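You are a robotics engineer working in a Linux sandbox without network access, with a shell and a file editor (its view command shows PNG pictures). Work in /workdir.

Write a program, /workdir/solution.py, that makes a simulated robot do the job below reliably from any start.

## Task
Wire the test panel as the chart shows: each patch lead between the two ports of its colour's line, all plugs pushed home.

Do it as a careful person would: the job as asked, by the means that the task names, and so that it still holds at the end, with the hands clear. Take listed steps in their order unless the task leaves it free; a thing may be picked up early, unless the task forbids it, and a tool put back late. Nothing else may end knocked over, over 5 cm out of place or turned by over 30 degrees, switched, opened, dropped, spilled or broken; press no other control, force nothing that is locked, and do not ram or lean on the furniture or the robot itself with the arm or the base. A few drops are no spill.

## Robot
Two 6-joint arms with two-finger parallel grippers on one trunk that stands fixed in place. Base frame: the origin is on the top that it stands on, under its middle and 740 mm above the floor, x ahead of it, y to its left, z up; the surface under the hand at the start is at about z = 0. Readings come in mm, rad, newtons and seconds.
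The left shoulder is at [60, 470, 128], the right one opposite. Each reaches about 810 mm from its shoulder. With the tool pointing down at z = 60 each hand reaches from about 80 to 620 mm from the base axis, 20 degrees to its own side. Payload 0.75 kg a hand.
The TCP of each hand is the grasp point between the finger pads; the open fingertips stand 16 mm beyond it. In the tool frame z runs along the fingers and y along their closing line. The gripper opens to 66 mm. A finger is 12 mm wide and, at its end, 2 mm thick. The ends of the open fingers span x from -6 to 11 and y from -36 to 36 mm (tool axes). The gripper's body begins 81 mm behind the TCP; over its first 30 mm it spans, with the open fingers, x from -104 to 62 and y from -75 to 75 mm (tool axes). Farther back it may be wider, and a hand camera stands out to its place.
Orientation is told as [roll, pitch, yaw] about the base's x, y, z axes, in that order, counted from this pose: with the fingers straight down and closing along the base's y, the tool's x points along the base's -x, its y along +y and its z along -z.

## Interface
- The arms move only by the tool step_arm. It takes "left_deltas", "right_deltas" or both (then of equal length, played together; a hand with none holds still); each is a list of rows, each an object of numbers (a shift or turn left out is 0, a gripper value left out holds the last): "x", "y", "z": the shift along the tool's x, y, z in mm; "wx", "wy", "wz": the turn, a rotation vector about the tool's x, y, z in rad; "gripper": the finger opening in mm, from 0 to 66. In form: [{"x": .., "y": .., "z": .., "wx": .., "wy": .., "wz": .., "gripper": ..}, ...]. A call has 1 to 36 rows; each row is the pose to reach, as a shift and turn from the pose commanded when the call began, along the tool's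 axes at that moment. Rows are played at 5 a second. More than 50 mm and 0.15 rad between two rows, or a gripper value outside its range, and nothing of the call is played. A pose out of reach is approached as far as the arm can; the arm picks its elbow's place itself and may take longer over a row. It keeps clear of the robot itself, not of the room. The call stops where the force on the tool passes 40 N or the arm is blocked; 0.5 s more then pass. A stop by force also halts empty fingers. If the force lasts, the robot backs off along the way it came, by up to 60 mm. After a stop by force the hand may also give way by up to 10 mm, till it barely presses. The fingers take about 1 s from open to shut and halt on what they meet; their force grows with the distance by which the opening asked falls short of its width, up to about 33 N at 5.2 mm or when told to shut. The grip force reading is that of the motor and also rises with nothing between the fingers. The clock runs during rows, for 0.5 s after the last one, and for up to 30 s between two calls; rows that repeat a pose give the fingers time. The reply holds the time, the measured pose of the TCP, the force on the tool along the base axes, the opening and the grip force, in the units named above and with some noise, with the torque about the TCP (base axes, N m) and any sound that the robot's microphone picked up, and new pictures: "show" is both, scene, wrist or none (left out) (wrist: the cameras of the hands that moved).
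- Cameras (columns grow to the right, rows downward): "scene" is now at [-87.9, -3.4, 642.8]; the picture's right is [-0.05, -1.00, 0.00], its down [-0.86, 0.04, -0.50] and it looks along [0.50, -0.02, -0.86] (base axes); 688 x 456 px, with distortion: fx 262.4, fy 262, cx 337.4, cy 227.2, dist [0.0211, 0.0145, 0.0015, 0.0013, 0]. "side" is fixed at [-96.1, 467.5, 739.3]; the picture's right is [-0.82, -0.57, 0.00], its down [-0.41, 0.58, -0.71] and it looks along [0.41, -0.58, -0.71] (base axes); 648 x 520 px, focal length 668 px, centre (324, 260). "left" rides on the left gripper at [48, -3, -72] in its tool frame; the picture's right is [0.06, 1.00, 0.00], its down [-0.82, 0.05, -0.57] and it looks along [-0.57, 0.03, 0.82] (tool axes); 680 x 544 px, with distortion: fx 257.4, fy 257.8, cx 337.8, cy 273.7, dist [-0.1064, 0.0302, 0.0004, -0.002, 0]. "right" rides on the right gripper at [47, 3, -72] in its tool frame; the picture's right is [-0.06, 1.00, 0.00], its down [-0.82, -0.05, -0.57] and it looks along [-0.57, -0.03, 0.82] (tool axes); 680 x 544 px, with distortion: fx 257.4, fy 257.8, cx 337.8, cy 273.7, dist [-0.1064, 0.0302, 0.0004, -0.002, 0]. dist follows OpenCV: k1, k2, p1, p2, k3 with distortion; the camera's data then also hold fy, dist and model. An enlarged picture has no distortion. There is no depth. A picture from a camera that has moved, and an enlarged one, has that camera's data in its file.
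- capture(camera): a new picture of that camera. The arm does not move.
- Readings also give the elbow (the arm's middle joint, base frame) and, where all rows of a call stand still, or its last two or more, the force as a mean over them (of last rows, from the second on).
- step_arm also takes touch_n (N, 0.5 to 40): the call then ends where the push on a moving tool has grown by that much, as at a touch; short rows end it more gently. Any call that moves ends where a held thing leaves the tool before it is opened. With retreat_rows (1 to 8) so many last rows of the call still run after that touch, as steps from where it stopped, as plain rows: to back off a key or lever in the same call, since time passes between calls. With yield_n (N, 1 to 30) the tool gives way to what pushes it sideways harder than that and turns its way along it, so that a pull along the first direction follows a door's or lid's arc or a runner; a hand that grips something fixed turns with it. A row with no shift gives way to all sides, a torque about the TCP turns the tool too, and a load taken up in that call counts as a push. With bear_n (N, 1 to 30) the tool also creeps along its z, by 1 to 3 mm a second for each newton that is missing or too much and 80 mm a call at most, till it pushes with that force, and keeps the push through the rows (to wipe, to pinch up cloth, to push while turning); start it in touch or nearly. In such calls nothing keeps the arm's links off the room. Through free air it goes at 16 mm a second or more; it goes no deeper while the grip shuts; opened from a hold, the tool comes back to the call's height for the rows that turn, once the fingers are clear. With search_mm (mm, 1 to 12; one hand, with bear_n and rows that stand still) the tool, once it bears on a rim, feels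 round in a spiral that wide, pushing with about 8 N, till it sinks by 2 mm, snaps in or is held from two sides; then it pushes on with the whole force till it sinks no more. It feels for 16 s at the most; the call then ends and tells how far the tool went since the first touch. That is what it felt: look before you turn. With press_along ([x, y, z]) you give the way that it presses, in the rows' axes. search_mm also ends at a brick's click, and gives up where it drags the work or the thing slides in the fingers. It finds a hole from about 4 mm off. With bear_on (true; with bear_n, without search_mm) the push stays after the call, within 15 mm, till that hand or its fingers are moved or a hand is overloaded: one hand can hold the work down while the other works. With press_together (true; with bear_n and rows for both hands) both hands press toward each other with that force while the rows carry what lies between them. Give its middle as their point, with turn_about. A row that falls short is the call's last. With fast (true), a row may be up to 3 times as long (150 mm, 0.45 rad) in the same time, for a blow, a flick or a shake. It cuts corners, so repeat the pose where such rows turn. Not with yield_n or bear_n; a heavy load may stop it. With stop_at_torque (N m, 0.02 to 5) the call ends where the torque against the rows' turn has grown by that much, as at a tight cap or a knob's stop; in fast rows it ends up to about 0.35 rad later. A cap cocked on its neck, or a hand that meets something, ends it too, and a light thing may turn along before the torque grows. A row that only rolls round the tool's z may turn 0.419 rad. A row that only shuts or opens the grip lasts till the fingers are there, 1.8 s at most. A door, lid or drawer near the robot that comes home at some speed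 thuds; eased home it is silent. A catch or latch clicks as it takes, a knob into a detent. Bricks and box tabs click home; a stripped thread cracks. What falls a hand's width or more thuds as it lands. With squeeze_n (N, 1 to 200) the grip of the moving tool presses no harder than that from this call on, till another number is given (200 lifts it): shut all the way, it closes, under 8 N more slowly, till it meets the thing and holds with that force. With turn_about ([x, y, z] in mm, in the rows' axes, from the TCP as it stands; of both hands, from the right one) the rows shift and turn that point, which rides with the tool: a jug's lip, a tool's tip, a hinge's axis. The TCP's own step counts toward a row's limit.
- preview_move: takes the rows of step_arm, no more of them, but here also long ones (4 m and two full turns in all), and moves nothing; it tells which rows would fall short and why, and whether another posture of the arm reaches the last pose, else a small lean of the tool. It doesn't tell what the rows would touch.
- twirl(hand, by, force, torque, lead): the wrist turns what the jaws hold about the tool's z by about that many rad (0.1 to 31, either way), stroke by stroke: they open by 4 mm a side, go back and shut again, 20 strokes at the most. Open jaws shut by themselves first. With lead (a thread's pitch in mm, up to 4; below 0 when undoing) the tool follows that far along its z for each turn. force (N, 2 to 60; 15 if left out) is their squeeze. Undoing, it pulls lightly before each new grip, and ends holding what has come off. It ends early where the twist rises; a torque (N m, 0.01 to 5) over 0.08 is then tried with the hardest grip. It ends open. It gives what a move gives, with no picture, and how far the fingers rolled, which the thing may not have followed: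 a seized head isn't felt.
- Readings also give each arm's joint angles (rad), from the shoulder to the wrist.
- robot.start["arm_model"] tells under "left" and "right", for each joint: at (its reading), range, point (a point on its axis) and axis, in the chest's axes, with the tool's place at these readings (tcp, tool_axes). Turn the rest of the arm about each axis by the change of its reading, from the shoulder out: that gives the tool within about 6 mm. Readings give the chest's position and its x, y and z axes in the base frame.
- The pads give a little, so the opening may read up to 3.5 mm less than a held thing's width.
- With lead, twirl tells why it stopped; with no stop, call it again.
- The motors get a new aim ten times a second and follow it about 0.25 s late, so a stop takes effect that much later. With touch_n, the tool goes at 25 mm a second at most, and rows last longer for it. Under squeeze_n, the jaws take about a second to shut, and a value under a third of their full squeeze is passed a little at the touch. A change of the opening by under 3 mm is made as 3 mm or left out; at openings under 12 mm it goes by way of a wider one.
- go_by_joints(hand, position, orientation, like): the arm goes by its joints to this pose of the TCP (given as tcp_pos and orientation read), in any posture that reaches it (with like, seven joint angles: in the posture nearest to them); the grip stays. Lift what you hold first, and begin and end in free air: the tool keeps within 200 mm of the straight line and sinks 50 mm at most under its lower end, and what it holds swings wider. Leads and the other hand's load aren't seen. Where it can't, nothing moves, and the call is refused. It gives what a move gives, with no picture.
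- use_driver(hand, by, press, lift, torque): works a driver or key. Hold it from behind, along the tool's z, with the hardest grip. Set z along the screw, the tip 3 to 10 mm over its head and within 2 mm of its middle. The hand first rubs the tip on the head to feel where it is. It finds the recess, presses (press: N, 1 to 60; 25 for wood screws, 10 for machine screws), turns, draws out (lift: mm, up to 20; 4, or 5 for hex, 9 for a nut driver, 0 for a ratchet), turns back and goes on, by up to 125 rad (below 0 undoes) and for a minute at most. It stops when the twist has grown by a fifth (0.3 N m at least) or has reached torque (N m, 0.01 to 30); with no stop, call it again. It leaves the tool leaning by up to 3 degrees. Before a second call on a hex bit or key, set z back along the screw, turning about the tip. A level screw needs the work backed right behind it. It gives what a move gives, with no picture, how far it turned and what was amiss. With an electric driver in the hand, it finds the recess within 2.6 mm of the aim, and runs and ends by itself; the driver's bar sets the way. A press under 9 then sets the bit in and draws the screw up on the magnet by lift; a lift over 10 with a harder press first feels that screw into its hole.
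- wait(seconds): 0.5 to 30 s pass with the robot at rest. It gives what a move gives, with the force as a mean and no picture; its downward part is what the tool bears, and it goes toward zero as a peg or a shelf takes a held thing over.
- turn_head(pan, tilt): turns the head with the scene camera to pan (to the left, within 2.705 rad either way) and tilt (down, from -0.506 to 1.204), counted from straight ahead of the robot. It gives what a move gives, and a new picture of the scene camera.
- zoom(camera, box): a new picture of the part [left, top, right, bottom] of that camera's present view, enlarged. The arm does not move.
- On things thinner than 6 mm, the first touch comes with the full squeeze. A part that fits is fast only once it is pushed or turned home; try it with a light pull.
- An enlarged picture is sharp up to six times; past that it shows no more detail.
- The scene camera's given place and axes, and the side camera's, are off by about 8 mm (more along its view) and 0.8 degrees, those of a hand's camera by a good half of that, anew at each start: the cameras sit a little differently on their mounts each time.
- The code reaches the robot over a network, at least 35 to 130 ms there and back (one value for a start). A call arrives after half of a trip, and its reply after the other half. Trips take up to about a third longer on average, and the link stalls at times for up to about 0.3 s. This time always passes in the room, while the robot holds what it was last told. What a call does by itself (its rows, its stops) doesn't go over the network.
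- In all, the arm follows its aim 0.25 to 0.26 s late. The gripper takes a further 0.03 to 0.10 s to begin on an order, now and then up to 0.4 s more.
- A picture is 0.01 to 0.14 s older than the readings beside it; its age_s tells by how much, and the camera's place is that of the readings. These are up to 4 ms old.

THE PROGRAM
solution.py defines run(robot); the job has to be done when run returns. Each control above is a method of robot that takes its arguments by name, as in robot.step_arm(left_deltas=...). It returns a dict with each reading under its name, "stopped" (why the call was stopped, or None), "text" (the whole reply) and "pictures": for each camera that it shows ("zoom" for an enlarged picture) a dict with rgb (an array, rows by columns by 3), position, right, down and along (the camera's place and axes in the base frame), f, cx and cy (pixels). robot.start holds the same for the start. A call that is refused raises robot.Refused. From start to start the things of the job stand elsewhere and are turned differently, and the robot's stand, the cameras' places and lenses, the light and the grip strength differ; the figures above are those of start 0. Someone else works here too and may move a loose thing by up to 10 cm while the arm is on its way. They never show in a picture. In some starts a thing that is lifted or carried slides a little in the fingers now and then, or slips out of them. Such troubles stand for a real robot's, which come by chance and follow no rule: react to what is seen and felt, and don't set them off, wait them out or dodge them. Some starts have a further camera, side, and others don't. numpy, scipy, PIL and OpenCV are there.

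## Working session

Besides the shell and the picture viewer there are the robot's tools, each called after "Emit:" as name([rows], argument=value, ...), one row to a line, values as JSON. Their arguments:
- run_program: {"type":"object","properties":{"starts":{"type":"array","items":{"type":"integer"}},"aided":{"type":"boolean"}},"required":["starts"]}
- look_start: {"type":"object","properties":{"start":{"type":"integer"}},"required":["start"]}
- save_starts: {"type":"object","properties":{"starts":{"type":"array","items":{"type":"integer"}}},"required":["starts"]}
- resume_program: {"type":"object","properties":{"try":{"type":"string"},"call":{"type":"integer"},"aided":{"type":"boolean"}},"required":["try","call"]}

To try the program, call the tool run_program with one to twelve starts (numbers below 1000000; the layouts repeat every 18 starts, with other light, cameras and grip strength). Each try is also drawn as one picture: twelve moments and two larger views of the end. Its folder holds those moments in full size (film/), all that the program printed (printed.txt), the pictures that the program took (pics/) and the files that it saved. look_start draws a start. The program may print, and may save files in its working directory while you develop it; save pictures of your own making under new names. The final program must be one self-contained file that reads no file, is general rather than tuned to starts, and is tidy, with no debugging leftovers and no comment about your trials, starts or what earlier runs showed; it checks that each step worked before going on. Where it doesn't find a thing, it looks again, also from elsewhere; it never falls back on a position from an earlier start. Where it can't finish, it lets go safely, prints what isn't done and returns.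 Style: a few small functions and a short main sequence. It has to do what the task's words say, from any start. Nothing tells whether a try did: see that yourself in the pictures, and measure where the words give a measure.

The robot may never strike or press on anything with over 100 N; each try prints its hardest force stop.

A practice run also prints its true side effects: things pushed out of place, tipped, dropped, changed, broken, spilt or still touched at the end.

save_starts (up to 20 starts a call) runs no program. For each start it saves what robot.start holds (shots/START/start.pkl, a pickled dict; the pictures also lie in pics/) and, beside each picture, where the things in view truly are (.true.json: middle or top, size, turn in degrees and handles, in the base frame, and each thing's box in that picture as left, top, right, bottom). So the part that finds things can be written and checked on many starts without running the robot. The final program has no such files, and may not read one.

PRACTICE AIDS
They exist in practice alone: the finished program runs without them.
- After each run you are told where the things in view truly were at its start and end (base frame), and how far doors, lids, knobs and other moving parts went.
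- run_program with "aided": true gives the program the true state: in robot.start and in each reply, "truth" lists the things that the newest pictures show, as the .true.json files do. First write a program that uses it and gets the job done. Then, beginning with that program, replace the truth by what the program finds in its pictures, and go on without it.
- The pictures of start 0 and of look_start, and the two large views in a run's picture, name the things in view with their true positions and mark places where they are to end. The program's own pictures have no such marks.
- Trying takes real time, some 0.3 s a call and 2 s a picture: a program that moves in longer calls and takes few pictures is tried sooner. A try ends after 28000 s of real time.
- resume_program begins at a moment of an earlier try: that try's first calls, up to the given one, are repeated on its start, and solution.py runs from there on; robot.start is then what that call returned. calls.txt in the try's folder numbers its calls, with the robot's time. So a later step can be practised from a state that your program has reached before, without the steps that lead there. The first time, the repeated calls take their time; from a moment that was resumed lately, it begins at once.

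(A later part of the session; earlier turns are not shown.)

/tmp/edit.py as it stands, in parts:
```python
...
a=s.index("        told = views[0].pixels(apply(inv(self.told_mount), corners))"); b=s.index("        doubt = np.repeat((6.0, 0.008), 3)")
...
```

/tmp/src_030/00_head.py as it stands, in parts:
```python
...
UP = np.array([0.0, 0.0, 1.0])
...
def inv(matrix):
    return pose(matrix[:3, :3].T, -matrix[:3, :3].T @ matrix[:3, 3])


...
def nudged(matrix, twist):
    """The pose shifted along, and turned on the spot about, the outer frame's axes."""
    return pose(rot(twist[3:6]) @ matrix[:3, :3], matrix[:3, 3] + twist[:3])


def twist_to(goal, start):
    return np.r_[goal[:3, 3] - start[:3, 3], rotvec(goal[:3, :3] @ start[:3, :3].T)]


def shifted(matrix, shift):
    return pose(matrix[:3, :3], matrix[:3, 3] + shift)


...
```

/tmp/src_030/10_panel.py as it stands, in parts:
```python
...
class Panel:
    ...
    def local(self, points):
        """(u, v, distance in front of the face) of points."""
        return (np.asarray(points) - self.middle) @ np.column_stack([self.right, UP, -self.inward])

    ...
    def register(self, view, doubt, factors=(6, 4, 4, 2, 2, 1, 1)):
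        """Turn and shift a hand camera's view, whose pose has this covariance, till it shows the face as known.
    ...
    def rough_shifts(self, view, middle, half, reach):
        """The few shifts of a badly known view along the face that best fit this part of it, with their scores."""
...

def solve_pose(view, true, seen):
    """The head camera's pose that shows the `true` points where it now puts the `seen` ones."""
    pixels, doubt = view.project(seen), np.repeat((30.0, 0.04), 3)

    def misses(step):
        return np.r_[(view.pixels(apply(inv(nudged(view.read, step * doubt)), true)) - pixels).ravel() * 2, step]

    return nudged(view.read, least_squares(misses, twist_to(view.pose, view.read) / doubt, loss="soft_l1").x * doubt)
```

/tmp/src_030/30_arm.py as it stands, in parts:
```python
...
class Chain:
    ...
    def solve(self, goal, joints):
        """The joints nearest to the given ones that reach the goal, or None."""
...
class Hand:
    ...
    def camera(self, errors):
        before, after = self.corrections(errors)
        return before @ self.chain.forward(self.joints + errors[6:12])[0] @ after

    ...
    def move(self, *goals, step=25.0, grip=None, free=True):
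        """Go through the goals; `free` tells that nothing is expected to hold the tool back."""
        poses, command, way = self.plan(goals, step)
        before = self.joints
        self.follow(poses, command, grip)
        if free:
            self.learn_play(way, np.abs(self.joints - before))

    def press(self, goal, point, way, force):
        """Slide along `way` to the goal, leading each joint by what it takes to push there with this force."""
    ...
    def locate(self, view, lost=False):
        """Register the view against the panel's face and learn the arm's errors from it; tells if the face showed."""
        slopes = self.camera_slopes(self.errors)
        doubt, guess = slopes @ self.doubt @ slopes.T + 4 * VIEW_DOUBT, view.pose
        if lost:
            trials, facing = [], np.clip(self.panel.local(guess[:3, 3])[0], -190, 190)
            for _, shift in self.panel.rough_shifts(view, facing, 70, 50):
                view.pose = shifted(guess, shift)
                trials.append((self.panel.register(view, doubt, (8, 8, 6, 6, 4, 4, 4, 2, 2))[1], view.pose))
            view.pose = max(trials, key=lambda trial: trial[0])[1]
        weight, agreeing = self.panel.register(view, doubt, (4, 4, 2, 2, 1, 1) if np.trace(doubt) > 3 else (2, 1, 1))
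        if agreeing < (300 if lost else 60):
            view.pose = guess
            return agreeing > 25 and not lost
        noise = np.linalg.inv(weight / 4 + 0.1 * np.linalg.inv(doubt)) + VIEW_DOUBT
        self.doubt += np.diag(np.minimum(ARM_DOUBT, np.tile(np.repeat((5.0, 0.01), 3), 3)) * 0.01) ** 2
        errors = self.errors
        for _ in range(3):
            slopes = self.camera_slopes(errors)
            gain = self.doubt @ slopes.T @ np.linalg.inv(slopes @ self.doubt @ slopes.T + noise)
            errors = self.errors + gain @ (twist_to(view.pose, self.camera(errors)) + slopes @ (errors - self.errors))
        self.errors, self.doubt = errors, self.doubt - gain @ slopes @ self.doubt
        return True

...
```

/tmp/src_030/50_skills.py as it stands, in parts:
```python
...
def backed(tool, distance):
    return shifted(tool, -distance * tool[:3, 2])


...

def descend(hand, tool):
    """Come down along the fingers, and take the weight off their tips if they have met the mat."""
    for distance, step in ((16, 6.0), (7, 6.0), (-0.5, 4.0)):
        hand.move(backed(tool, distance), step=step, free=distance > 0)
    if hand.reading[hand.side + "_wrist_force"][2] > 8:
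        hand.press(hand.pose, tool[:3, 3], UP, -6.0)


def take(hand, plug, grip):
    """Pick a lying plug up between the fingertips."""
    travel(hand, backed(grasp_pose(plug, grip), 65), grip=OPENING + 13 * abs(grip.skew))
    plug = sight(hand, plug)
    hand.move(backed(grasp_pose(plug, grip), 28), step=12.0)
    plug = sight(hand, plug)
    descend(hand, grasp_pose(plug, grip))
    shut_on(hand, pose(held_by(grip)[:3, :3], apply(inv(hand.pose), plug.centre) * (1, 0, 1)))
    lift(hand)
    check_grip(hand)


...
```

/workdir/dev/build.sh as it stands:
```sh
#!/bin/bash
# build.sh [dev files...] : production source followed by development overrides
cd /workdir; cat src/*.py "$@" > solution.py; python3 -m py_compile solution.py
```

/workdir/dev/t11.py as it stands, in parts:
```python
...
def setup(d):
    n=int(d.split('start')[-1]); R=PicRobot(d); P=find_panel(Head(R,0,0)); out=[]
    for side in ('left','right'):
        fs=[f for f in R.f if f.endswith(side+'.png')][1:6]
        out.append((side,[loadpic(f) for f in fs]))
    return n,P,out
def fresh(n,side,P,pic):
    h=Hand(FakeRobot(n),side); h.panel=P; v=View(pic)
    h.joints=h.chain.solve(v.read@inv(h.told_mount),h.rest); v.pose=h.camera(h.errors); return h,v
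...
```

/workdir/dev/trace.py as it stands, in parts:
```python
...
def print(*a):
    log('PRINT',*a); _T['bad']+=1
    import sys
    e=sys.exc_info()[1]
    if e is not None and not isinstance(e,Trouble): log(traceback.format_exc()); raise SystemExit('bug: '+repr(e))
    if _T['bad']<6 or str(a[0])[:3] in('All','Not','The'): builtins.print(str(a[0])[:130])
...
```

View /workdir/view/a.png

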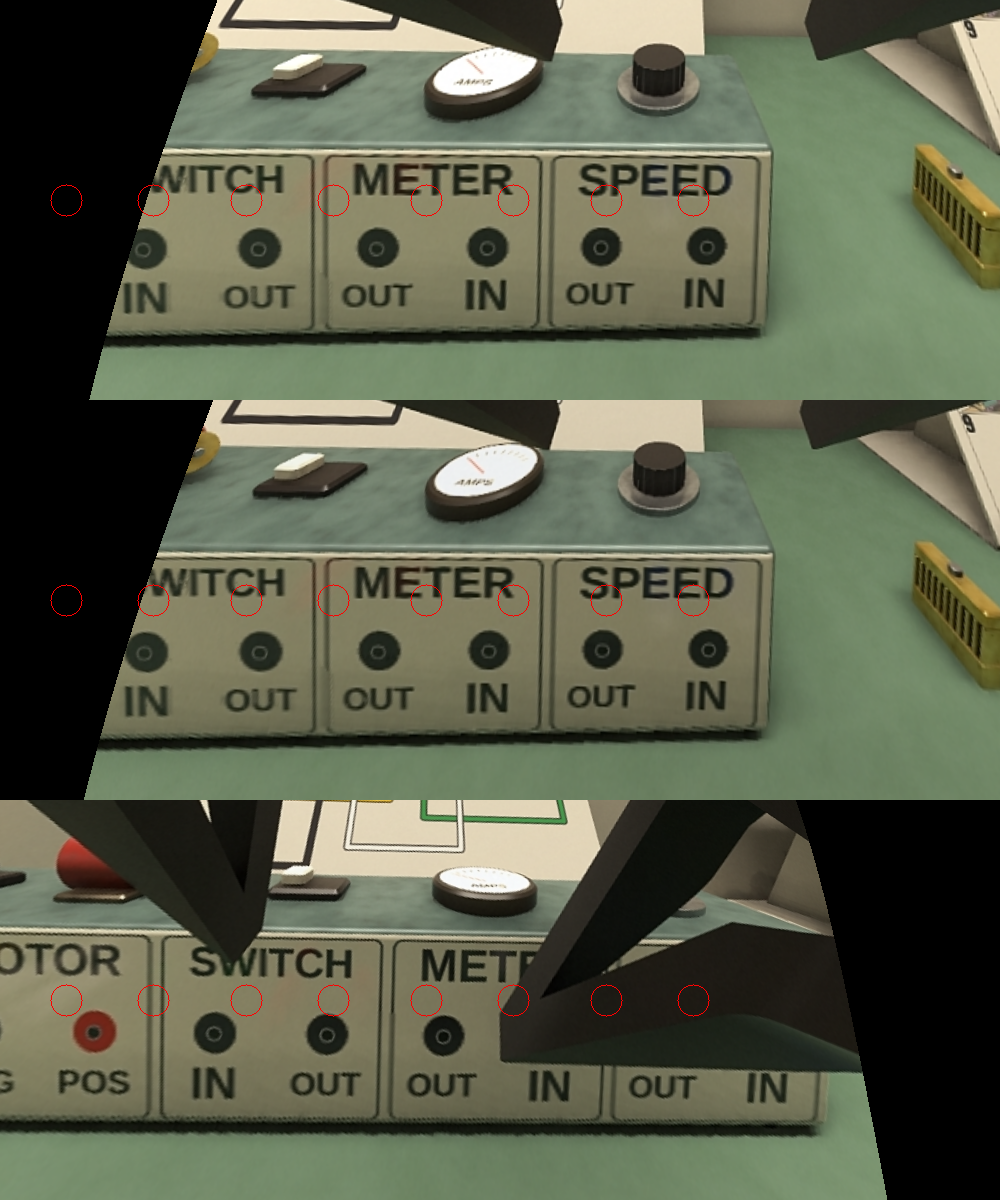

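```bash
cd /workdir && cat dev/ed.py && python - <<'EOF'
import re
p='src/30_arm.py'; s=open(p).read()
old=s[s.index("        if lost:\n            trials, facing"):s.index("        weight, agreeing = self.panel.register(view, doubt, (4, 4")]
new='''        if lost:
            self.panel.search(view, doubt)
'''
s=s.replace(old,new); open(p,'w').write(s)
p='src/10_panel.py'; s=open(p).read()
anchor='''

def solve_pose('''
new='''
    def search(self, view, doubt):
        """Bring a hand camera's view whose pose is off by centimetres to where it fits the face best."""
        guess, rough, trials = view.pose, [], []
        facing = np.clip(self.local(guess[:3, 3])[0], -190, 190)
        for ahead in range(-60, 61, 15):
            view.pose = shifted(guess, ahead * self.inward)
            rough += [(score, shifted(view.pose, shift)) for score, shift in self.rough_shifts(view, facing, 70, 70)]
        for _, view.pose in sorted(rough, key=lambda trial: -trial[0])[:6]:
            trials.append((self.register(view, doubt, (8, 8, 6, 6, 4, 4, 4, 2, 2))[1], view.pose))
        view.pose = max(trials, key=lambda trial: trial[0])[1]
'''
s=s.replace(anchor,new+anchor); open(p,'w').write(s)
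p='src/50_skills.py'; s=open(p).read()
old=s[s.index("def descend("):s.index("def take(")]
new='''def descend(hand, tool):
    """Come down along the fingers, and take the weight off their tips as soon as they meet the mat."""
    for distance in (16, 7, 2, 0.8, -0.4):
        hand.move(backed(tool, distance), step=6.0 if distance > 2 else 3.0, free=distance > 2)
        if distance <= 2 and hand.reading[hand.side + "_wrist_force"][2] > 8:
            return hand.press(hand.pose, tool[:3, 3], UP, -6.0)


'''
s=s.replace(old,new); open(p,'w').write(s)
EOF
diff -r /tmp/src_030 src; python dev/t11.py
```

```text
def sub(f,a,b,n=1):
    f='/workdir/src/'+f; s=open(f).read(); assert a in s,(f,a); open(f,'w').write(s.replace(a,b,n))
def between(f,a,b,new):
    f='/workdir/src/'+f; s=open(f).read(); i=s.index(a); j=s.index(b,i) if b else len(s); open(f,'w').write(s[:i]+new+s[j:])
diff -r /tmp/src_030/10_panel.py src/10_panel.py
173a174,184
>     def search(self, view, doubt):
>         """Bring a hand camera's view whose pose is off by centimetres to where it fits the face best."""
>         guess, rough, trials = view.pose, [], []
>         facing = np.clip(self.local(guess[:3, 3])[0], -190, 190)
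>         for ahead in range(-60, 61, 15):
>             view.pose = shifted(guess, ahead * self.inward)
>             rough += [(score, shifted(view.pose, shift)) for score, shift in self.rough_shifts(view, facing, 70, 70)]
>         for _, view.pose in sorted(rough, key=lambda trial: -trial[0])[:6]:
>             trials.append((self.register(view, doubt, (8, 8, 6, 6, 4, 4, 4, 2, 2))[1], view.pose))
>         view.pose = max(trials, key=lambda trial: trial[0])[1]
> 
diff -r /tmp/src_030/30_arm.py src/30_arm.py
217,221c217
<             trials, facing = [], np.clip(self.panel.local(guess[:3, 3])[0], -190, 190)
<             for _, shift in self.panel.rough_shifts(view, facing, 70, 50):
<                 view.pose = shifted(guess, shift)
<                 trials.append((self.panel.register(view, doubt, (8, 8, 6, 6, 4, 4, 4, 2, 2))[1], view.pose))
<             view.pose = max(trials, key=lambda trial: trial[0])[1]
---
>             self.panel.search(view, doubt)
diff -r /tmp/src_030/50_skills.py src/50_skills.py
160,164c160,164
<     """Come down along the fingers, and take the weight off their tips if they have met the mat."""
<     for distance, step in ((16, 6.0), (7, 6.0), (-0.5, 4.0)):
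<         hand.move(backed(tool, distance), step=step, free=distance > 0)
<     if hand.reading[hand.side + "_wrist_force"][2] > 8:
<         hand.press(hand.pose, tool[:3, 3], UP, -6.0)
---
>     """Come down along the fingers, and take the weight off their tips as soon as they meet the mat."""
>     for distance in (16, 7, 2, 0.8, -0.4):
>         hand.move(backed(tool, distance), step=6.0 if distance > 2 else 3.0, free=distance > 2)
>         if distance <= 2 and hand.reading[hand.side + "_wrist_force"][2] > 8:
>             return hand.press(hand.pose, tool[:3, 3], UP, -6.0)
108 left +[362, 362, 55, 54, 50, 362, 1072][-6.  1.  1. -4.  1.  0.] +[177, 177, 31, 31, 31, 31, 544] +[212, 47, 212, 47, 47, 212, 674] -[34, 34, 34, 13, 34, 35, 81] +[163, 163, 163, 38, 41, 5, 467] 0.8s
108 right +[312, 312, 39, 68, 38, 66, 905][ 9.  9.  4.  1.  1. -0.] +[132, 132, 16, 15, 132, 18, 383] +[286, 286, 58, 60, 54, 35, 815] +[35, 35, 18, 35, 146, 146, 440] +[95, 96, 24, 24, 95, 23, 303] 0.8s
109 left +[296, 296, 39, 40, 59, 5, 886][21. -6. -1.  5. -2. -4.] +[138, 138, 23, 138, 26, 24, 419] +[47, 288, 288, 47, 288, 48, 886] -[40, 39, 39, 39, 39, 50, 156] +[169, 169, 169, 37, 38, 15, 493] 0.8s
109 right +[302, 302, 181, 60, 52, 181, 913][ 29. -17.   5.   2.   1.  -4.] +[180, 180, 33, 34, 125, 5, 554] +[224, 26, 224, 30, 224, 26, 684] +[120, 120, 120, 8, 39, 13, 321] +[146, 146, 31, 31, 83, 146, 450] 0.8s
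110 left +[366, 54, 366, 62, 62, 366, 1008][-9. 12. -2. -1.  3.  1.] +[214, 214, 40, 40, 34, 213, 597] +[193, 193, 55, 55, 193, 34, 600] +[49, 49, 51, 111, 8, 216, 595] +[164, 164, 163, 37, 38, 36, 446] 0.8s
110 right +[292, 292, 55, 48, 292, 47, 883][-7. -3.  7.  3.  2. -3.] +[145, 145, 13, 145, 32, 13, 450] +[269, 45, 44, 269, 269, 45, 820] +[34, 34, 34, 134, 134, 134, 444] +[97, 97, 19, 19, 20, 97, 321] 0.8s
111 left +[332, 51, 34, 332, 33, 51, 970][14. -0. -3.  1.  1.  2.] +[185, 185, 34, 32, 185, 5, 570] +[53, 228, 53, 53, 228, 228, 713] +[42, 42, 42, 9, 208, 2, 659] +[188, 188, 188, 40, 17, 41, 539] 0.8s
111 right +[325, 325, 47, 67, 68, 48, 968][ 3. -0.  8.  1. -1.  2.] +[134, 134, 20, 19, 18, 134, 413] +[276, 51, 276, 50, 49, 276, 845] +[25, 35, 15, 140, 140, 35, 445] +[96, 96, 20, 96, 17, 22, 320] 0.8s
112 left +[331, 331, 331, 56, 36, 56, 912][-20.   3.   2.  -3.   2.   2.] +[168, 168, 34, 30, 33, 12, 489] +[51, 241, 241, 52, 241, 241, 704] -[29, 31, 29, 8, 3, 30, 77] +[128, 128, 18, 18, 10, 9, 390] 0.8s
112 right +[332, 332, 47, 62, 62, 49, 963][-16.  -3.   2.   0.   1.  -2.] +[161, 161, 28, 29, 33, 38, 489] +[257, 39, 257, 37, 257, 37, 809] +[25, 25, 181, 24, 5, 115, 572] +[181, 181, 42, 181, 33, 40, 513] 0.8s
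113 left +[328, 328, 56, 39, 56, 37, 935][-6.  4.  5. -4.  1.  5.] +[197, 197, 32, 34, 197, 31, 594] +[214, 214, 50, 50, 214, 50, 665] -[32, 37, 35, 101, 102, 32, 275] +[125, 125, 125, 22, 22, 22, 379] 0.8s
113 right +[284, 53, 284, 59, 60, 53, 836][ 5.  9. -2. -2. -2. -2.] +[127, 15, 127, 14, 127, 39, 388] +[33, 33, 261, 261, 14, 14, 794] +[37, 38, 23, 155, 3, 9, 501] +[159, 160, 13, 18, 21, 18, 440] 0.8s
114 left +[387, 387, 63, 54, 59, 62, 1161][21. 13. -2. -0. -2. -2.] +[230, 230, 40, 40, 42, 41, 688] +[152, 35, 152, 35, 34, 152, 507] +[149, 46, 46, 6, 6, 267, 778] +[174, 30, 174, 39, 174, 28, 516] 0.9s
114 right +[189, 37, 189, 37, 34, 34, 597][31. 11. -2. -2.  1. -2.] -[67, 67, 16, 16, 3, 17, 227] +[33, 293, 24, 31, 28, 9, 878] -[85, 85, 3, 2, 10, 85, 293] -[68, 68, 68, 9, 20, 14, 208] 0.8s
115 left +[330, 330, 58, 39, 58, 39, 977][-0.  3. -0.  1.  1. -1.] +[143, 25, 143, 28, 29, 1, 441] +[250, 53, 53, 250, 251, 5, 800] +[5, 152, 30, 7, 27, 28, 488] +[124, 124, 20, 17, 124, 124, 355] 0.9s
115 right +[353, 353, 353, 53, 46, 53, 1028][-19. -11.   4.   5.   9.  -4.] +[31, 165, 31, 165, 165, 4, 528] +[249, 249, 27, 10, 28, 28, 782] +[41, 6, 41, 8, 7, 186, 589] +[7, 7, 168, 13, 168, 4, 493] 0.8s
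```

```bash
cd /workdir && python - <<'EOF'
import sys; sys.path.insert(0,'dev'); from ed import *
sub('10_panel.py','self.rough_shifts(view, facing, 70, 70)]','self.rough_shifts(view, facing, 70, 50)]')
sub('10_panel.py','key=lambda trial: -trial[0])[:6]:','key=lambda trial: -trial[0])[:12]:')
EOF
cat > dev/t12.py <<'EOF'
import sys; sys.path.insert(0,'dev'); from t11 import *
from multiprocessing import Pool
def one(d):
    cv2.setNumThreads(1)
    n,P,out=setup(d); rng=np.random.default_rng(n); res=[]
    for side,pics in out:
        h,v=fresh(n,side,P,pics[0]); assert h.locate(v,True); true=[v.pose]
        for pic in pics[1:]:
            _,v=fresh(n,side,P,pic); h.joints=h.chain.solve(v.read@inv(h.told_mount),h.rest); v.pose=h.camera(h.errors); h.locate(v); true.append(v.pose)
        for k,pic in enumerate(pics):
            for rep in range(4 if k in (0,2) else 2):
                h,v=fresh(n,side,P,pic); e=rng.normal(size=6)*[22,15,6,.06,.06,.06]
                v.pose=nudged(true[k],e); cnt=[]; reg=P.register
                def r(*a,**kw):
                    x=reg(*a,**kw); cnt.append((x[1],a[0].pose)); return x
                P.register=r; h.locate(v,True); del P.register
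                res.append((n,k,cnt[-1][0],np.linalg.norm(twist_to(cnt[-1][1],true[k])[:3]),*(e*[1,1,1,57,57,57])))
    return res
if __name__=='__main__':
    with Pool(2) as p: R=np.array(sum(p.map(one,sorted(glob.glob('runs/030_start*'))),[]))
    np.set_printoptions(precision=0)
    for k in range(5):
        A=R[R[:,1]==k]; ok=A[:,3]<8
        print(k,len(A),'true',ok.sum(),np.percentile(A[ok,2],[0,10,50]),'false counts',np.sort(A[~ok,2])[::-1][:12])
    print(R[(R[:,3]>8)&(R[:,1]==0)])
EOF
time python dev/t12.py
```

```text
0 64 true 64 [597. 836. 949.] false counts []
1 32 true 32 [227. 384. 489.] false counts []
2 64 true 64 [507. 600. 788.] false counts []
3 32 true 32 [293. 440. 567.] false counts []
4 32 true 32 [208. 305. 443.] false counts []
[]
real	2m59.416s
user	5m48.660s
sys	0m6.005s
```

```bash
cd /workdir && dev/build.sh dev/trace.py && cat dev/tri.sh
```

```text
#!/bin/bash
# triage of a run number
for d in /workdir/runs/$1_start*; do echo "--- ${d##*/} $(tail -1 $d/log.txt | cut -c1-70) takes $(grep -c ' take ' $d/log.txt)"; grep -E "!!|PRINT|DRAG|hand survey|push False|BADHOLD|UNSEATED|RESEAT|Traceback|FAULT " $d/log.txt | grep -v "All twelve" | cut -c1-${2:-150}; grep -E "^\S+ \S+ \S+ (seated|UNSEATED)" $d/log.txt | tail -1 | cut -d' ' -f4- | awk '{g=0;s=1;for(i=2;i<=NF;i++){split($i,a,/[:\/]/); if(a[2]>g)g=a[2]; if(a[3]<s)s=a[3]} print "    final",$1,NF-1,"max gap",g,"min score",s}'; done
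```

Emit:
run_program(starts=[113,114,116,117,118,119,120,121])

```text
start 113: the program ran to its end; ended at 935 s after 788 calls; force stops 0; side effects: none; picture: runs/032_start113/film.png
truly, at the start (base frame, mm): red patch lead middle [272.0, -17.0, 3.0]; red panel plug middle [362.0, 25.0, 7.0], turned -79.0 degrees; red panel plug middle [371.0, -22.0, 7.0], turned -79.0 degrees; yellow patch lead middle [299.0, 331.0, 3.0]; yellow panel plug middle [399.0, 328.0, 7.0], turned -105.0 degrees; yellow panel plug middle [386.0, 282.0, 7.0], turned -105.0 degrees; green patch lead middle [288.0, 82.0, 3.0]; green panel plug middle [378.0, 123.0, 7.0], turned -79.0 degrees; green panel plug middle [387.0, 76.0, 7.0], turned -79.0 degrees; blue patch lead middle [284.0, -246.0, 3.0]; blue panel plug middle [364.0, -186.0, 7.0], turned -67.0 degrees; blue panel plug middle [382.0, -231.0, 7.0], turned -67.0 degrees; white patch lead middle [192.0, 147.0, 3.0]; white panel plug middle [291.0, 141.0, 7.0], turned -107.0 degrees; white panel plug middle [277.0, 95.0, 7.0], turned -107.0 degrees; black patch lead middle [201.0, -43.0, 4.0]
truly, at the end (base frame, mm): red patch lead middle [334.0, 191.0, 20.0]; red panel plug middle [426.0, 218.0, 42.0], turned -91.0 degrees; red panel plug middle [426.0, 172.0, 42.0], turned -91.0 degrees; yellow patch lead middle [334.0, 59.0, 25.0]; yellow panel plug middle [425.0, 128.0, 42.0], turned -91.0 degrees; yellow panel plug middle [423.0, -8.0, 42.0], turned -91.0 degrees; green patch lead middle [338.0, -142.0, 26.0]; green panel plug middle [423.0, -52.0, 42.0], turned -91.0 degrees; green panel plug middle [420.0, -232.0, 42.0], turned -91.0 degrees; blue patch lead middle [327.0, -166.0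, 22.0]; blue panel plug middle [421.0, -142.0, 42.0], turned -91.0 degrees; blue panel plug middle [421.0, -188.0, 42.0], turned -91.0 degrees; white patch lead middle [335.0, -25.0, 31.0]; white panel plug middle [422.0, -98.0, 42.0], turned -91.0 degrees; white panel plug middle [424.0, 38.0, 42.0], turned 90.0 degrees; black patch lead middle [343.0, 173.0, 25.0]
All twelve plugs are home.

start 114: the program ran to its end; ended at 940 s after 797 calls; force stops 0; side effects: none; picture: runs/032_start114/film.png
truly, at the start (base frame, mm): red patch lead middle [278.0, 63.0, 3.0]; red panel plug middle [377.0, 73.0, 7.0], turned -98.0 degrees; red panel plug middle [370.0, 26.0, 7.0], turned -98.0 degrees; yellow patch lead middle [274.0, 370.0, 3.0]; yellow panel plug middle [370.0, 345.0, 7.0], turned -119.0 degrees; yellow panel plug middle [347.0, 303.0, 7.0], turned -119.0 degrees; green patch lead middle [262.0, 163.0, 3.0]; green panel plug middle [361.0, 166.0, 7.0], turned -102.0 degrees; green panel plug middle [351.0, 119.0, 7.0], turned -102.0 degrees; blue patch lead middle [282.0, -167.0, 3.0]; blue panel plug middle [378.0, -138.0, 7.0], turned -88.0 degrees; blue panel plug middle [380.0, -186.0, 7.0], turned -88.0 degrees; white patch lead middle [286.0, 232.0, 3.0]; white panel plug middle [381.0, 261.0, 7.0], turned -87.0 degrees; white panel plug middle [384.0, 213.0, 7.0], turned -87.0 degrees; black patch lead middle [233.0, -21.0, 3.0]
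truly, at the end (base frame, mm): red patch lead middle [345.0, 262.0, 20.0]; red panel plug middle [437.0, 293.0, 42.0], turned -90.0 degrees; red panel plug middle [437.0, 247.0, 42.0], turned -90.0 degrees; yellow patch lead middle [348.0, 133.0, 23.0]; yellow panel plug middle [437.0, 203.0, 42.0], turned -90.0 degrees; yellow panel plug middle [438.0, 67.0, 42.0], turned -90.0 degrees; green patch lead middle [353.0, -64.0, 39.0]; green panel plug middle [438.0, 23.0, 42.0], turned -89.0 degrees; green panel plug middle [439.0, -156.0, 42.0], turned -91.0 degrees; blue patch lead middle [352.0, -75.0, 32.0]; blue panel plug middle [438.0, -67.0, 42.0], turned -90.0 degrees; blue panel plug middle [439.0, -113.0, 42.0], turned -90.0 degrees; white patch lead middle [348.0, 43.0, 29.0]; white panel plug middle [438.0, 113.0, 42.0], turned -90.0 degrees; white panel plug middle [438.0, -23.0, 42.0], turned -90.0 degrees; black patch lead middle [354.0, 246.0, 26.0]
All twelve plugs are home.

start 116: the program ran to its end; ended at 1026 s after 818 calls; force stops 0; side effects: none; picture: runs/032_start116/film.png
truly, at the start (base frame, mm): red patch lead middle [198.0, -30.0, 3.0]; red panel plug middle [297.0, -18.0, 7.0], turned -97.0 degrees; red panel plug middle [291.0, -66.0, 7.0], turned -97.0 degrees; yellow patch lead middle [250.0, 251.0, 3.0]; yellow panel plug middle [349.0, 242.0, 7.0], turned -109.0 degrees; yellow panel plug middle [333.0, 196.0, 7.0], turned -109.0 degrees; green patch lead middle [244.0, 55.0, 3.0]; green panel plug middle [342.0, 72.0, 7.0], turned -94.0 degrees; green panel plug middle [339.0, 24.0, 7.0], turned -94.0 degrees; blue patch lead middle [187.0, -291.0, 3.0]; blue panel plug middle [276.0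, -246.0, 7.0], turned -78.0 degrees; blue panel plug middle [286.0, -293.0, 7.0], turned -78.0 degrees; white patch lead middle [233.0, 141.0, 3.0]; white panel plug middle [332.0, 154.0, 7.0], turned -96.0 degrees; white panel plug middle [326.0, 106.0, 7.0], turned -96.0 degrees; black patch lead middle [199.0, -139.0, 3.0]
truly, at the end (base frame, mm): red patch lead middle [292.0, 147.0, 19.0]; red panel plug middle [384.0, 169.0, 42.0], turned -91.0 degrees; red panel plug middle [384.0, 123.0, 42.0], turned -90.0 degrees; yellow patch lead middle [293.0, 11.0, 22.0]; yellow panel plug middle [383.0, 79.0, 42.0], turned -90.0 degrees; yellow panel plug middle [382.0, -57.0, 42.0], turned -91.0 degrees; green patch lead middle [297.0, -192.0, 26.0]; green panel plug middle [381.0, -101.0, 42.0], turned -90.0 degrees; green panel plug middle [380.0, -281.0, 42.0], turned -91.0 degrees; blue patch lead middle [287.0, -216.0, 22.0]; blue panel plug middle [381.0, -191.0, 42.0], turned -91.0 degrees; blue panel plug middle [380.0, -237.0, 42.0], turned -91.0 degrees; white patch lead middle [293.0, -79.0, 22.0]; white panel plug middle [382.0, -11.0, 42.0], turned -90.0 degrees; white panel plug middle [381.0, -147.0, 42.0], turned -91.0 degrees; black patch lead middle [301.0, 123.0, 25.0]
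All twelve plugs are home.

start 117: the program ran to its end; ended at 1057 s after 828 calls; force stops 0; side effects: none; picture: runs/032_start117/film.png
truly, at the start (base frame, mm): red patch lead middle [196.0, -74.0, 3.0]; red panel plug middle [286.0, -29.0, 7.0], turned -78.0 degrees; red panel plug middle [296.0, -76.0, 7.0], turned -78.0 degrees; yellow patch lead middle [223.0, 192.0, 3.0]; yellow panel plug middle [297.0, 259.0, 7.0], turned -61.0 degrees; yellow panel plug middle [319.0, 217.0, 7.0], turned -61.0 degrees; green patch lead middle [249.0, 32.0, 3.0]; green panel plug middle [343.0, 62.0, 7.0], turned -86.0 degrees; green panel plug middle [347.0, 15.0, 7.0], turned -86.0 degrees; blue patch lead middle [243.0, -285.0, 3.0]; blue panel plug middle [331.0, -238.0, 7.0], turned -76.0 degrees; blue panel plug middle [342.0, -285.0, 7.0], turned -76.0 degrees; white patch lead middle [181.0, 118.0, 3.0]; white panel plug middle [275.0, 149.0, 7.0], turned -86.0 degrees; white panel plug middle [279.0, 101.0, 7.0], turned -86.0 degrees; black patch lead middle [252.0, -174.0, 3.0]
truly, at the end (base frame, mm): red patch lead middle [293.0, 175.0, 20.0]; red panel plug middle [385.0, 199.0, 42.0], turned -90.0 degrees; red panel plug middle [385.0, 153.0, 42.0], turned -90.0 degrees; yellow patch lead middle [296.0, 39.0, 22.0]; yellow panel plug middle [385.0, 109.0, 42.0], turned -90.0 degrees; yellow panel plug middle [386.0, -27.0, 42.0], turned -90.0 degrees; green patch lead middle [302.0, -163.0, 27.0]; green panel plug middle [386.0, -71.0, 42.0], turned -90.0 degrees; green panel plug middle [386.0, -251.0, 42.0], turned -90.0 degrees; blue patch lead middle [292.0, -187.0, 22.0]; blue panel plug middle [386.0, -161.0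, 42.0], turned -90.0 degrees; blue panel plug middle [386.0, -207.0, 42.0], turned -90.0 degrees; white patch lead middle [297.0, -52.0, 22.0]; white panel plug middle [385.0, 19.0, 42.0], turned -90.0 degrees; white panel plug middle [386.0, -117.0, 42.0], turned -90.0 degrees; black patch lead middle [302.0, 151.0, 26.0]
All twelve plugs are home.

start 118: the program ran to its end; ended at 1012 s after 811 calls; force stops 0; side effects: none; picture: runs/032_start118/film.png
truly, at the start (base frame, mm): red patch lead middle [286.0, -78.0, 3.0]; red panel plug middle [380.0, -46.0, 7.0], turned -85.0 degrees; red panel plug middle [384.0, -94.0, 7.0], turned -85.0 degrees; yellow patch lead middle [234.0, 283.0, 3.0]; yellow panel plug middle [327.0, 248.0, 7.0], turned -124.0 degrees; yellow panel plug middle [300.0, 208.0, 7.0], turned -124.0 degrees; green patch lead middle [288.0, 15.0, 3.0]; green panel plug middle [373.0, 67.0, 7.0], turned -72.0 degrees; green panel plug middle [387.0, 21.0, 7.0], turned -72.0 degrees; blue patch lead middle [240.0, -236.0, 3.0]; blue panel plug middle [335.0, -206.0, 7.0], turned -86.0 degrees; blue panel plug middle [338.0, -254.0, 7.0], turned -86.0 degrees; white patch lead middle [281.0, 136.0, 3.0]; white panel plug middle [374.0, 170.0, 7.0], turned -84.0 degrees; white panel plug middle [379.0, 122.0, 7.0], turned -84.0 degrees; black patch lead middle [294.0, -151.0, 3.0]
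truly, at the end (base frame, mm): red patch lead middle [343.0, 175.0, 19.0]; red panel plug middle [436.0, 197.0, 42.0], turned -92.0 degrees; red panel plug middle [434.0, 151.0, 42.0], turned -91.0 degrees; yellow patch lead middle [342.0, 39.0, 22.0]; yellow panel plug middle [433.0, 107.0, 42.0], turned -91.0 degrees; yellow panel plug middle [430.0, -29.0, 42.0], turned -92.0 degrees; green patch lead middle [342.0, -163.0, 27.0]; green panel plug middle [428.0, -73.0, 42.0], turned -91.0 degrees; green panel plug middle [424.0, -253.0, 42.0], turned -92.0 degrees; blue patch lead middle [332.0, -185.0, 22.0]; blue panel plug middle [426.0, -163.0, 42.0], turned -92.0 degrees; blue panel plug middle [425.0, -209.0, 42.0], turned -92.0 degrees; white patch lead middle [340.0, -50.0, 22.0]; white panel plug middle [431.0, 17.0, 42.0], turned -91.0 degrees; white panel plug middle [427.0, -119.0, 42.0], turned -92.0 degrees; black patch lead middle [351.0, 152.0, 25.0]
All twelve plugs are home.

start 119: the program ran to its end; ended at 998 s after 819 calls; force stops 0; side effects: none; picture: runs/032_start119/film.png
truly, at the start (base frame, mm): red patch lead middle [277.0, -96.0, 3.0]; red panel plug middle [355.0, -31.0, 7.0], turned -64.0 degrees; red panel plug middle [374.0, -76.0, 7.0], turned -64.0 degrees; yellow patch lead middle [239.0, 245.0, 3.0]; yellow panel plug middle [338.0, 243.0, 7.0], turned -105.0 degrees; yellow panel plug middle [326.0, 197.0, 7.0], turned -105.0 degrees; green patch lead middle [249.0, 30.0, 3.0]; green panel plug middle [341.0, 67.0, 7.0], turned -81.0 degrees; green panel plug middle [348.0, 20.0, 7.0], turned -81.0 degrees; blue patch lead middle [230.0, -232.0, 3.0]; blue panel plug middle [329.0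, -239.0, 7.0], turned -108.0 degrees; blue panel plug middle [315.0, -284.0, 7.0], turned -108.0 degrees; white patch lead middle [260.0, 139.0, 3.0]; white panel plug middle [357.0, 158.0, 7.0], turned -93.0 degrees; white panel plug middle [355.0, 111.0, 7.0], turned -93.0 degrees; black patch lead middle [227.0, -150.0, 4.0]
truly, at the end (base frame, mm): red patch lead middle [340.0, 162.0, 31.0]; red panel plug middle [431.0, 143.0, 42.0], turned -90.0 degrees; red panel plug middle [431.0, 189.0, 42.0], turned 90.0 degrees; yellow patch lead middle [341.0, 30.0, 22.0]; yellow panel plug middle [431.0, 99.0, 42.0], turned -90.0 degrees; yellow panel plug middle [430.0, -37.0, 42.0], turned -90.0 degrees; green patch lead middle [346.0, -173.0, 27.0]; green panel plug middle [430.0, -81.0, 42.0], turned -90.0 degrees; green panel plug middle [430.0, -261.0, 42.0], turned -90.0 degrees; blue patch lead middle [336.0, -195.0, 22.0]; blue panel plug middle [430.0, -171.0, 42.0], turned -90.0 degrees; blue panel plug middle [429.0, -217.0, 42.0], turned -90.0 degrees; white patch lead middle [342.0, -61.0, 22.0]; white panel plug middle [430.0, 9.0, 42.0], turned -90.0 degrees; white panel plug middle [430.0, -127.0, 42.0], turned -90.0 degrees; black patch lead middle [350.0, 142.0, 21.0]
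All twelve plugs are home.

start 120: the program ran to its end; ended at 994 s after 806 calls; force stops 0; side effects: none; picture: runs/032_start120/film.png
truly, at the start (base frame, mm): red patch lead middle [228.0, -67.0, 3.0]; red panel plug middle [324.0, -38.0, 7.0], turned -87.0 degrees; red panel plug middle [326.0, -86.0, 7.0], turned -87.0 degrees; yellow patch lead middle [249.0, 252.0, 3.0]; yellow panel plug middle [348.0, 248.0, 7.0], turned -106.0 degrees; yellow panel plug middle [335.0, 202.0, 7.0], turned -106.0 degrees; green patch lead middle [214.0, 69.0, 3.0]; green panel plug middle [313.0, 65.0, 7.0], turned -106.0 degrees; green panel plug middle [299.0, 19.0, 7.0], turned -106.0 degrees; blue patch lead middle [214.0, -234.0, 4.0]; blue panel plug middle [308.0, -237.0, 6.0], turned -108.0 degrees; blue panel plug middle [306.0, -283.0, 7.0], turned -106.0 degrees; white patch lead middle [244.0, 140.0, 3.0]; white panel plug middle [343.0, 151.0, 7.0], turned -97.0 degrees; white panel plug middle [337.0, 104.0, 7.0], turned -97.0 degrees; black patch lead middle [205.0, -173.0, 4.0]
truly, at the end (base frame, mm): red patch lead middle [296.0, 169.0, 20.0]; red panel plug middle [388.0, 193.0, 42.0], turned -90.0 degrees; red panel plug middle [388.0, 147.0, 42.0], turned -90.0 degrees; yellow patch lead middle [299.0, 34.0, 22.0]; yellow panel plug middle [388.0, 103.0, 42.0], turned -90.0 degrees; yellow panel plug middle [388.0, -33.0, 42.0], turned -90.0 degrees; green patch lead middle [305.0, -169.0, 27.0]; green panel plug middle [388.0, -77.0, 42.0], turned -90.0 degrees; green panel plug middle [388.0, -257.0, 42.0], turned -90.0 degrees; blue patch lead middle [295.0, -192.0, 22.0]; blue panel plug middle [388.0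, -167.0, 42.0], turned -90.0 degrees; blue panel plug middle [388.0, -213.0, 42.0], turned -90.0 degrees; white patch lead middle [300.0, -57.0, 22.0]; white panel plug middle [388.0, 13.0, 42.0], turned -90.0 degrees; white panel plug middle [388.0, -123.0, 42.0], turned -90.0 degrees; black patch lead middle [305.0, 146.0, 26.0]
All twelve plugs are home.

start 121: the program ran to its end; ended at 1029 s after 807 calls; force stops 0; side effects: none; picture: runs/032_start121/film.png
truly, at the start (base frame, mm): red patch lead middle [291.0, -55.0, 3.0]; red panel plug middle [388.0, -35.0, 7.0], turned -92.0 degrees; red panel plug middle [387.0, -83.0, 7.0], turned -92.0 degrees; yellow patch lead middle [293.0, 315.0, 3.0]; yellow panel plug middle [390.0, 295.0, 7.0], turned -115.0 degrees; yellow panel plug middle [370.0, 252.0, 7.0], turned -115.0 degrees; green patch lead middle [293.0, 31.0, 3.0]; green panel plug middle [388.0, 60.0, 7.0], turned -87.0 degrees; green panel plug middle [390.0, 12.0, 7.0], turned -87.0 degrees; blue patch lead middle [260.0, -279.0, 3.0]; blue panel plug middle [350.0, -237.0, 7.0], turned -79.0 degrees; blue panel plug middle [359.0, -284.0, 7.0], turned -79.0 degrees; white patch lead middle [255.0, 132.0, 3.0]; white panel plug middle [351.0, 155.0, 7.0], turned -91.0 degrees; white panel plug middle [351.0, 107.0, 7.0], turned -91.0 degrees; black patch lead middle [235.0, -174.0, 3.0]
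truly, at the end (base frame, mm): red patch lead middle [330.0, 189.0, 20.0]; red panel plug middle [423.0, 215.0, 42.0], turned -90.0 degrees; red panel plug middle [423.0, 169.0, 42.0], turned -90.0 degrees; yellow patch lead middle [333.0, 59.0, 22.0]; yellow panel plug middle [422.0, 125.0, 42.0], turned -90.0 degrees; yellow panel plug middle [422.0, -11.0, 42.0], turned -90.0 degrees; green patch lead middle [337.0, -146.0, 27.0]; green panel plug middle [421.0, -55.0, 42.0], turned -90.0 degrees; green panel plug middle [420.0, -234.0, 42.0], turned -91.0 degrees; blue patch lead middle [327.0, -169.0, 22.0]; blue panel plug middle [421.0, -145.0, 42.0], turned -90.0 degrees; blue panel plug middle [421.0, -191.0, 42.0], turned -90.0 degrees; white patch lead middle [333.0, -35.0, 22.0]; white panel plug middle [422.0, 35.0, 42.0], turned -90.0 degrees; white panel plug middle [421.0, -100.0, 42.0], turned -91.0 degrees; black patch lead middle [339.0, 169.0, 26.0]
All twelve plugs are home.
```

```bash
cd /workdir && dev/tri.sh 032; cat > dev/t13.py <<'EOF'
import re,glob,sys,numpy as np
np.set_printoptions(precision=1,suppress=True,linewidth=200)
D=[];F=[];T=[];M=[];H=[];W=[]
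for f in sorted(glob.glob('runs/%s_start*/log.txt'%sys.argv[1])):
    s=open(f).read()
    D+=[(float(m[1]),float(m[2].split()[2])) for m in re.finditer(r'down \w+ z (\S+) \[(.*)\]',s)]
    F+=[max(float(x.split(':')[0]) for x in m[1].split()) for m in re.finditer(r'push \w+ ([^\[]*)',s)]
    T+=[list(map(float,m[1].split()))[:2] for m in re.finditer(r'  tip \[(.*)\]',s)]
    H+=[float(m[1]) for m in re.finditer(r'score (\S+) tip',s)]
    W+=[(float(m[1]),*map(float,m[2].split())) for m in re.finditer(r'width (\S+) \[(.*)\]',s)]
    P=np.array([list(map(float,m[1].split()))+[float(m[2])] for m in re.finditer(r'follow \[(.*)\] (\S+)',s)])
    M.append((np.linalg.norm(P[-1,:2]-P[0,:2]),P[-1,2]-P[0,2]))
q=[0,5,50,95,100]
print('down n',len(D),'z,F',np.percentile(D,q,axis=0).T);print('push F',np.unique(F,return_counts=True));print('tip',np.percentile(T,q,axis=0).T)
print('held score',np.percentile(np.array(H)*10,q),'width',np.percentile(W,q,axis=0).T);print('panel slid',np.array(M).T)
EOF
python dev/t13.py 032; python dev/t13.py 024
```

```text
--- 032_start113 [788 932s p275] END real 715 cpu 58 MB 385 takes 16
    final seated 12 max gap 1.0 min score 0.44
--- 032_start114 [797 938s p274] END real 700 cpu 57 MB 387 takes 16
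    final seated 12 max gap 0.9 min score 0.43
--- 032_start116 [818 1023s p281] END real 722 cpu 57 MB 383 takes 17
    final seated 12 max gap 1.0 min score 0.46
--- 032_start117 [828 1054s p287] END real 765 cpu 58 MB 387 takes 18
    final seated 12 max gap 0.8 min score 0.45
--- 032_start118 [811 1009s p281] END real 728 cpu 57 MB 392 takes 17
    final seated 12 max gap 0.8 min score 0.44
--- 032_start119 [819 995s p281] END real 720 cpu 57 MB 388 takes 17
    final seated 12 max gap 1.2 min score 0.42
--- 032_start120 [806 991s p279] END real 715 cpu 57 MB 380 takes 17
    final seated 12 max gap 0.9 min score 0.45
--- 032_start121 [807 1025s p280] END real 728 cpu 58 MB 386 takes 16
[507 674s p173]    push False 0:1.9 3:-0.9 3:-0.9 6:-0.9 9:-0.9 12:-0.9 -2:0.3 [-1.6 -2.9  0.3]
    final seated 12 max gap 0.9 min score 0.44
down n 86 z,F [[ 0.8  1.1  1.6  1.9  2.2]
 [ 8.1  8.5 11.1 14.6 17.9]]
push F (array([ 9., 12., 15., 18., 21.]), array([ 3, 38, 52,  3,  1]))
tip [[-2.1 -1.4 -0.2  1.1  1.5]
 [-2.6 -1.4 -0.1  0.6  1. ]]
held score [2.7 3.7 4.4 5.1 5.6] width [[11.2 11.4 11.6 11.8 11.8]
 [-4.2 -3.2 -1.8 -0.2  2.6]
 [ 0.   0.   0.   0.   0. ]
 [12.2 12.9 13.6 14.5 16.9]]
panel slid [[ 0.3  0.5  0.3  1.4  0.2  0.4  0.2  0.4]
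 [ 0.   0.  -0.  -0.2 -0.   0.  -0.  -0. ]]
down n 133 z,F [[ 0.9  1.3  1.7  2.2  3.9]
 [ 0.1  1.5 10.9 21.1 27.7]]
push F (array([ 9., 12., 15., 18., 21.]), array([ 4, 34, 50,  5,  4]))
tip [[-1.5 -1.1  0.1  1.1  1.9]
 [-1.4 -0.9  0.   0.8  1.3]]
held score [3.1 3.9 4.6 5.2 5.5] width [[11.2 11.3 11.5 11.8 11.8]
 [-8.2 -3.5 -1.9  0.6  3.7]
 [ 0.  -0.  -0.   0.   0. ]
 [12.1 13.2 14.  15.6 17.8]]
panel slid [[ 3.1  2.2  0.4  0.1  0.3  0.3  0.2  0.3]
 [-0.6 -0.4  0.   0.   0.  -0.  -0.  -0. ]]
```

```bash
cd /workdir && dev/build.sh && cp -r src /tmp/src_033 && cp solution.py /tmp/solution_033.py && md5sum solution.py && grep -n -i "pickle\|open(\|debug\|fault\|TODO\|_wrap" solution.py; awk 'length>120' solution.py | wc -l; tail -12 solution.py
```

```text
32a3f332b6eee9cdf89224444dfbf27e  solution.py
0
        job.work(job.wire, colour)
    job.inspect()
    return [f"the {colour} plug of port {port + 1}" for port, colour in enumerate(job.chart) if not job.is_home(port)]


def run(robot):
    hands = [Hand(robot, side) for side in ("left", "right")]
    try:
        missing = wire_panel(robot, hands)
        print("Not done: " + ", ".join(missing) if missing else "All twelve plugs are home.")
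    except (Trouble, robot.Refused) as trouble:
        print(f"The wiring is not done: {trouble}")
```

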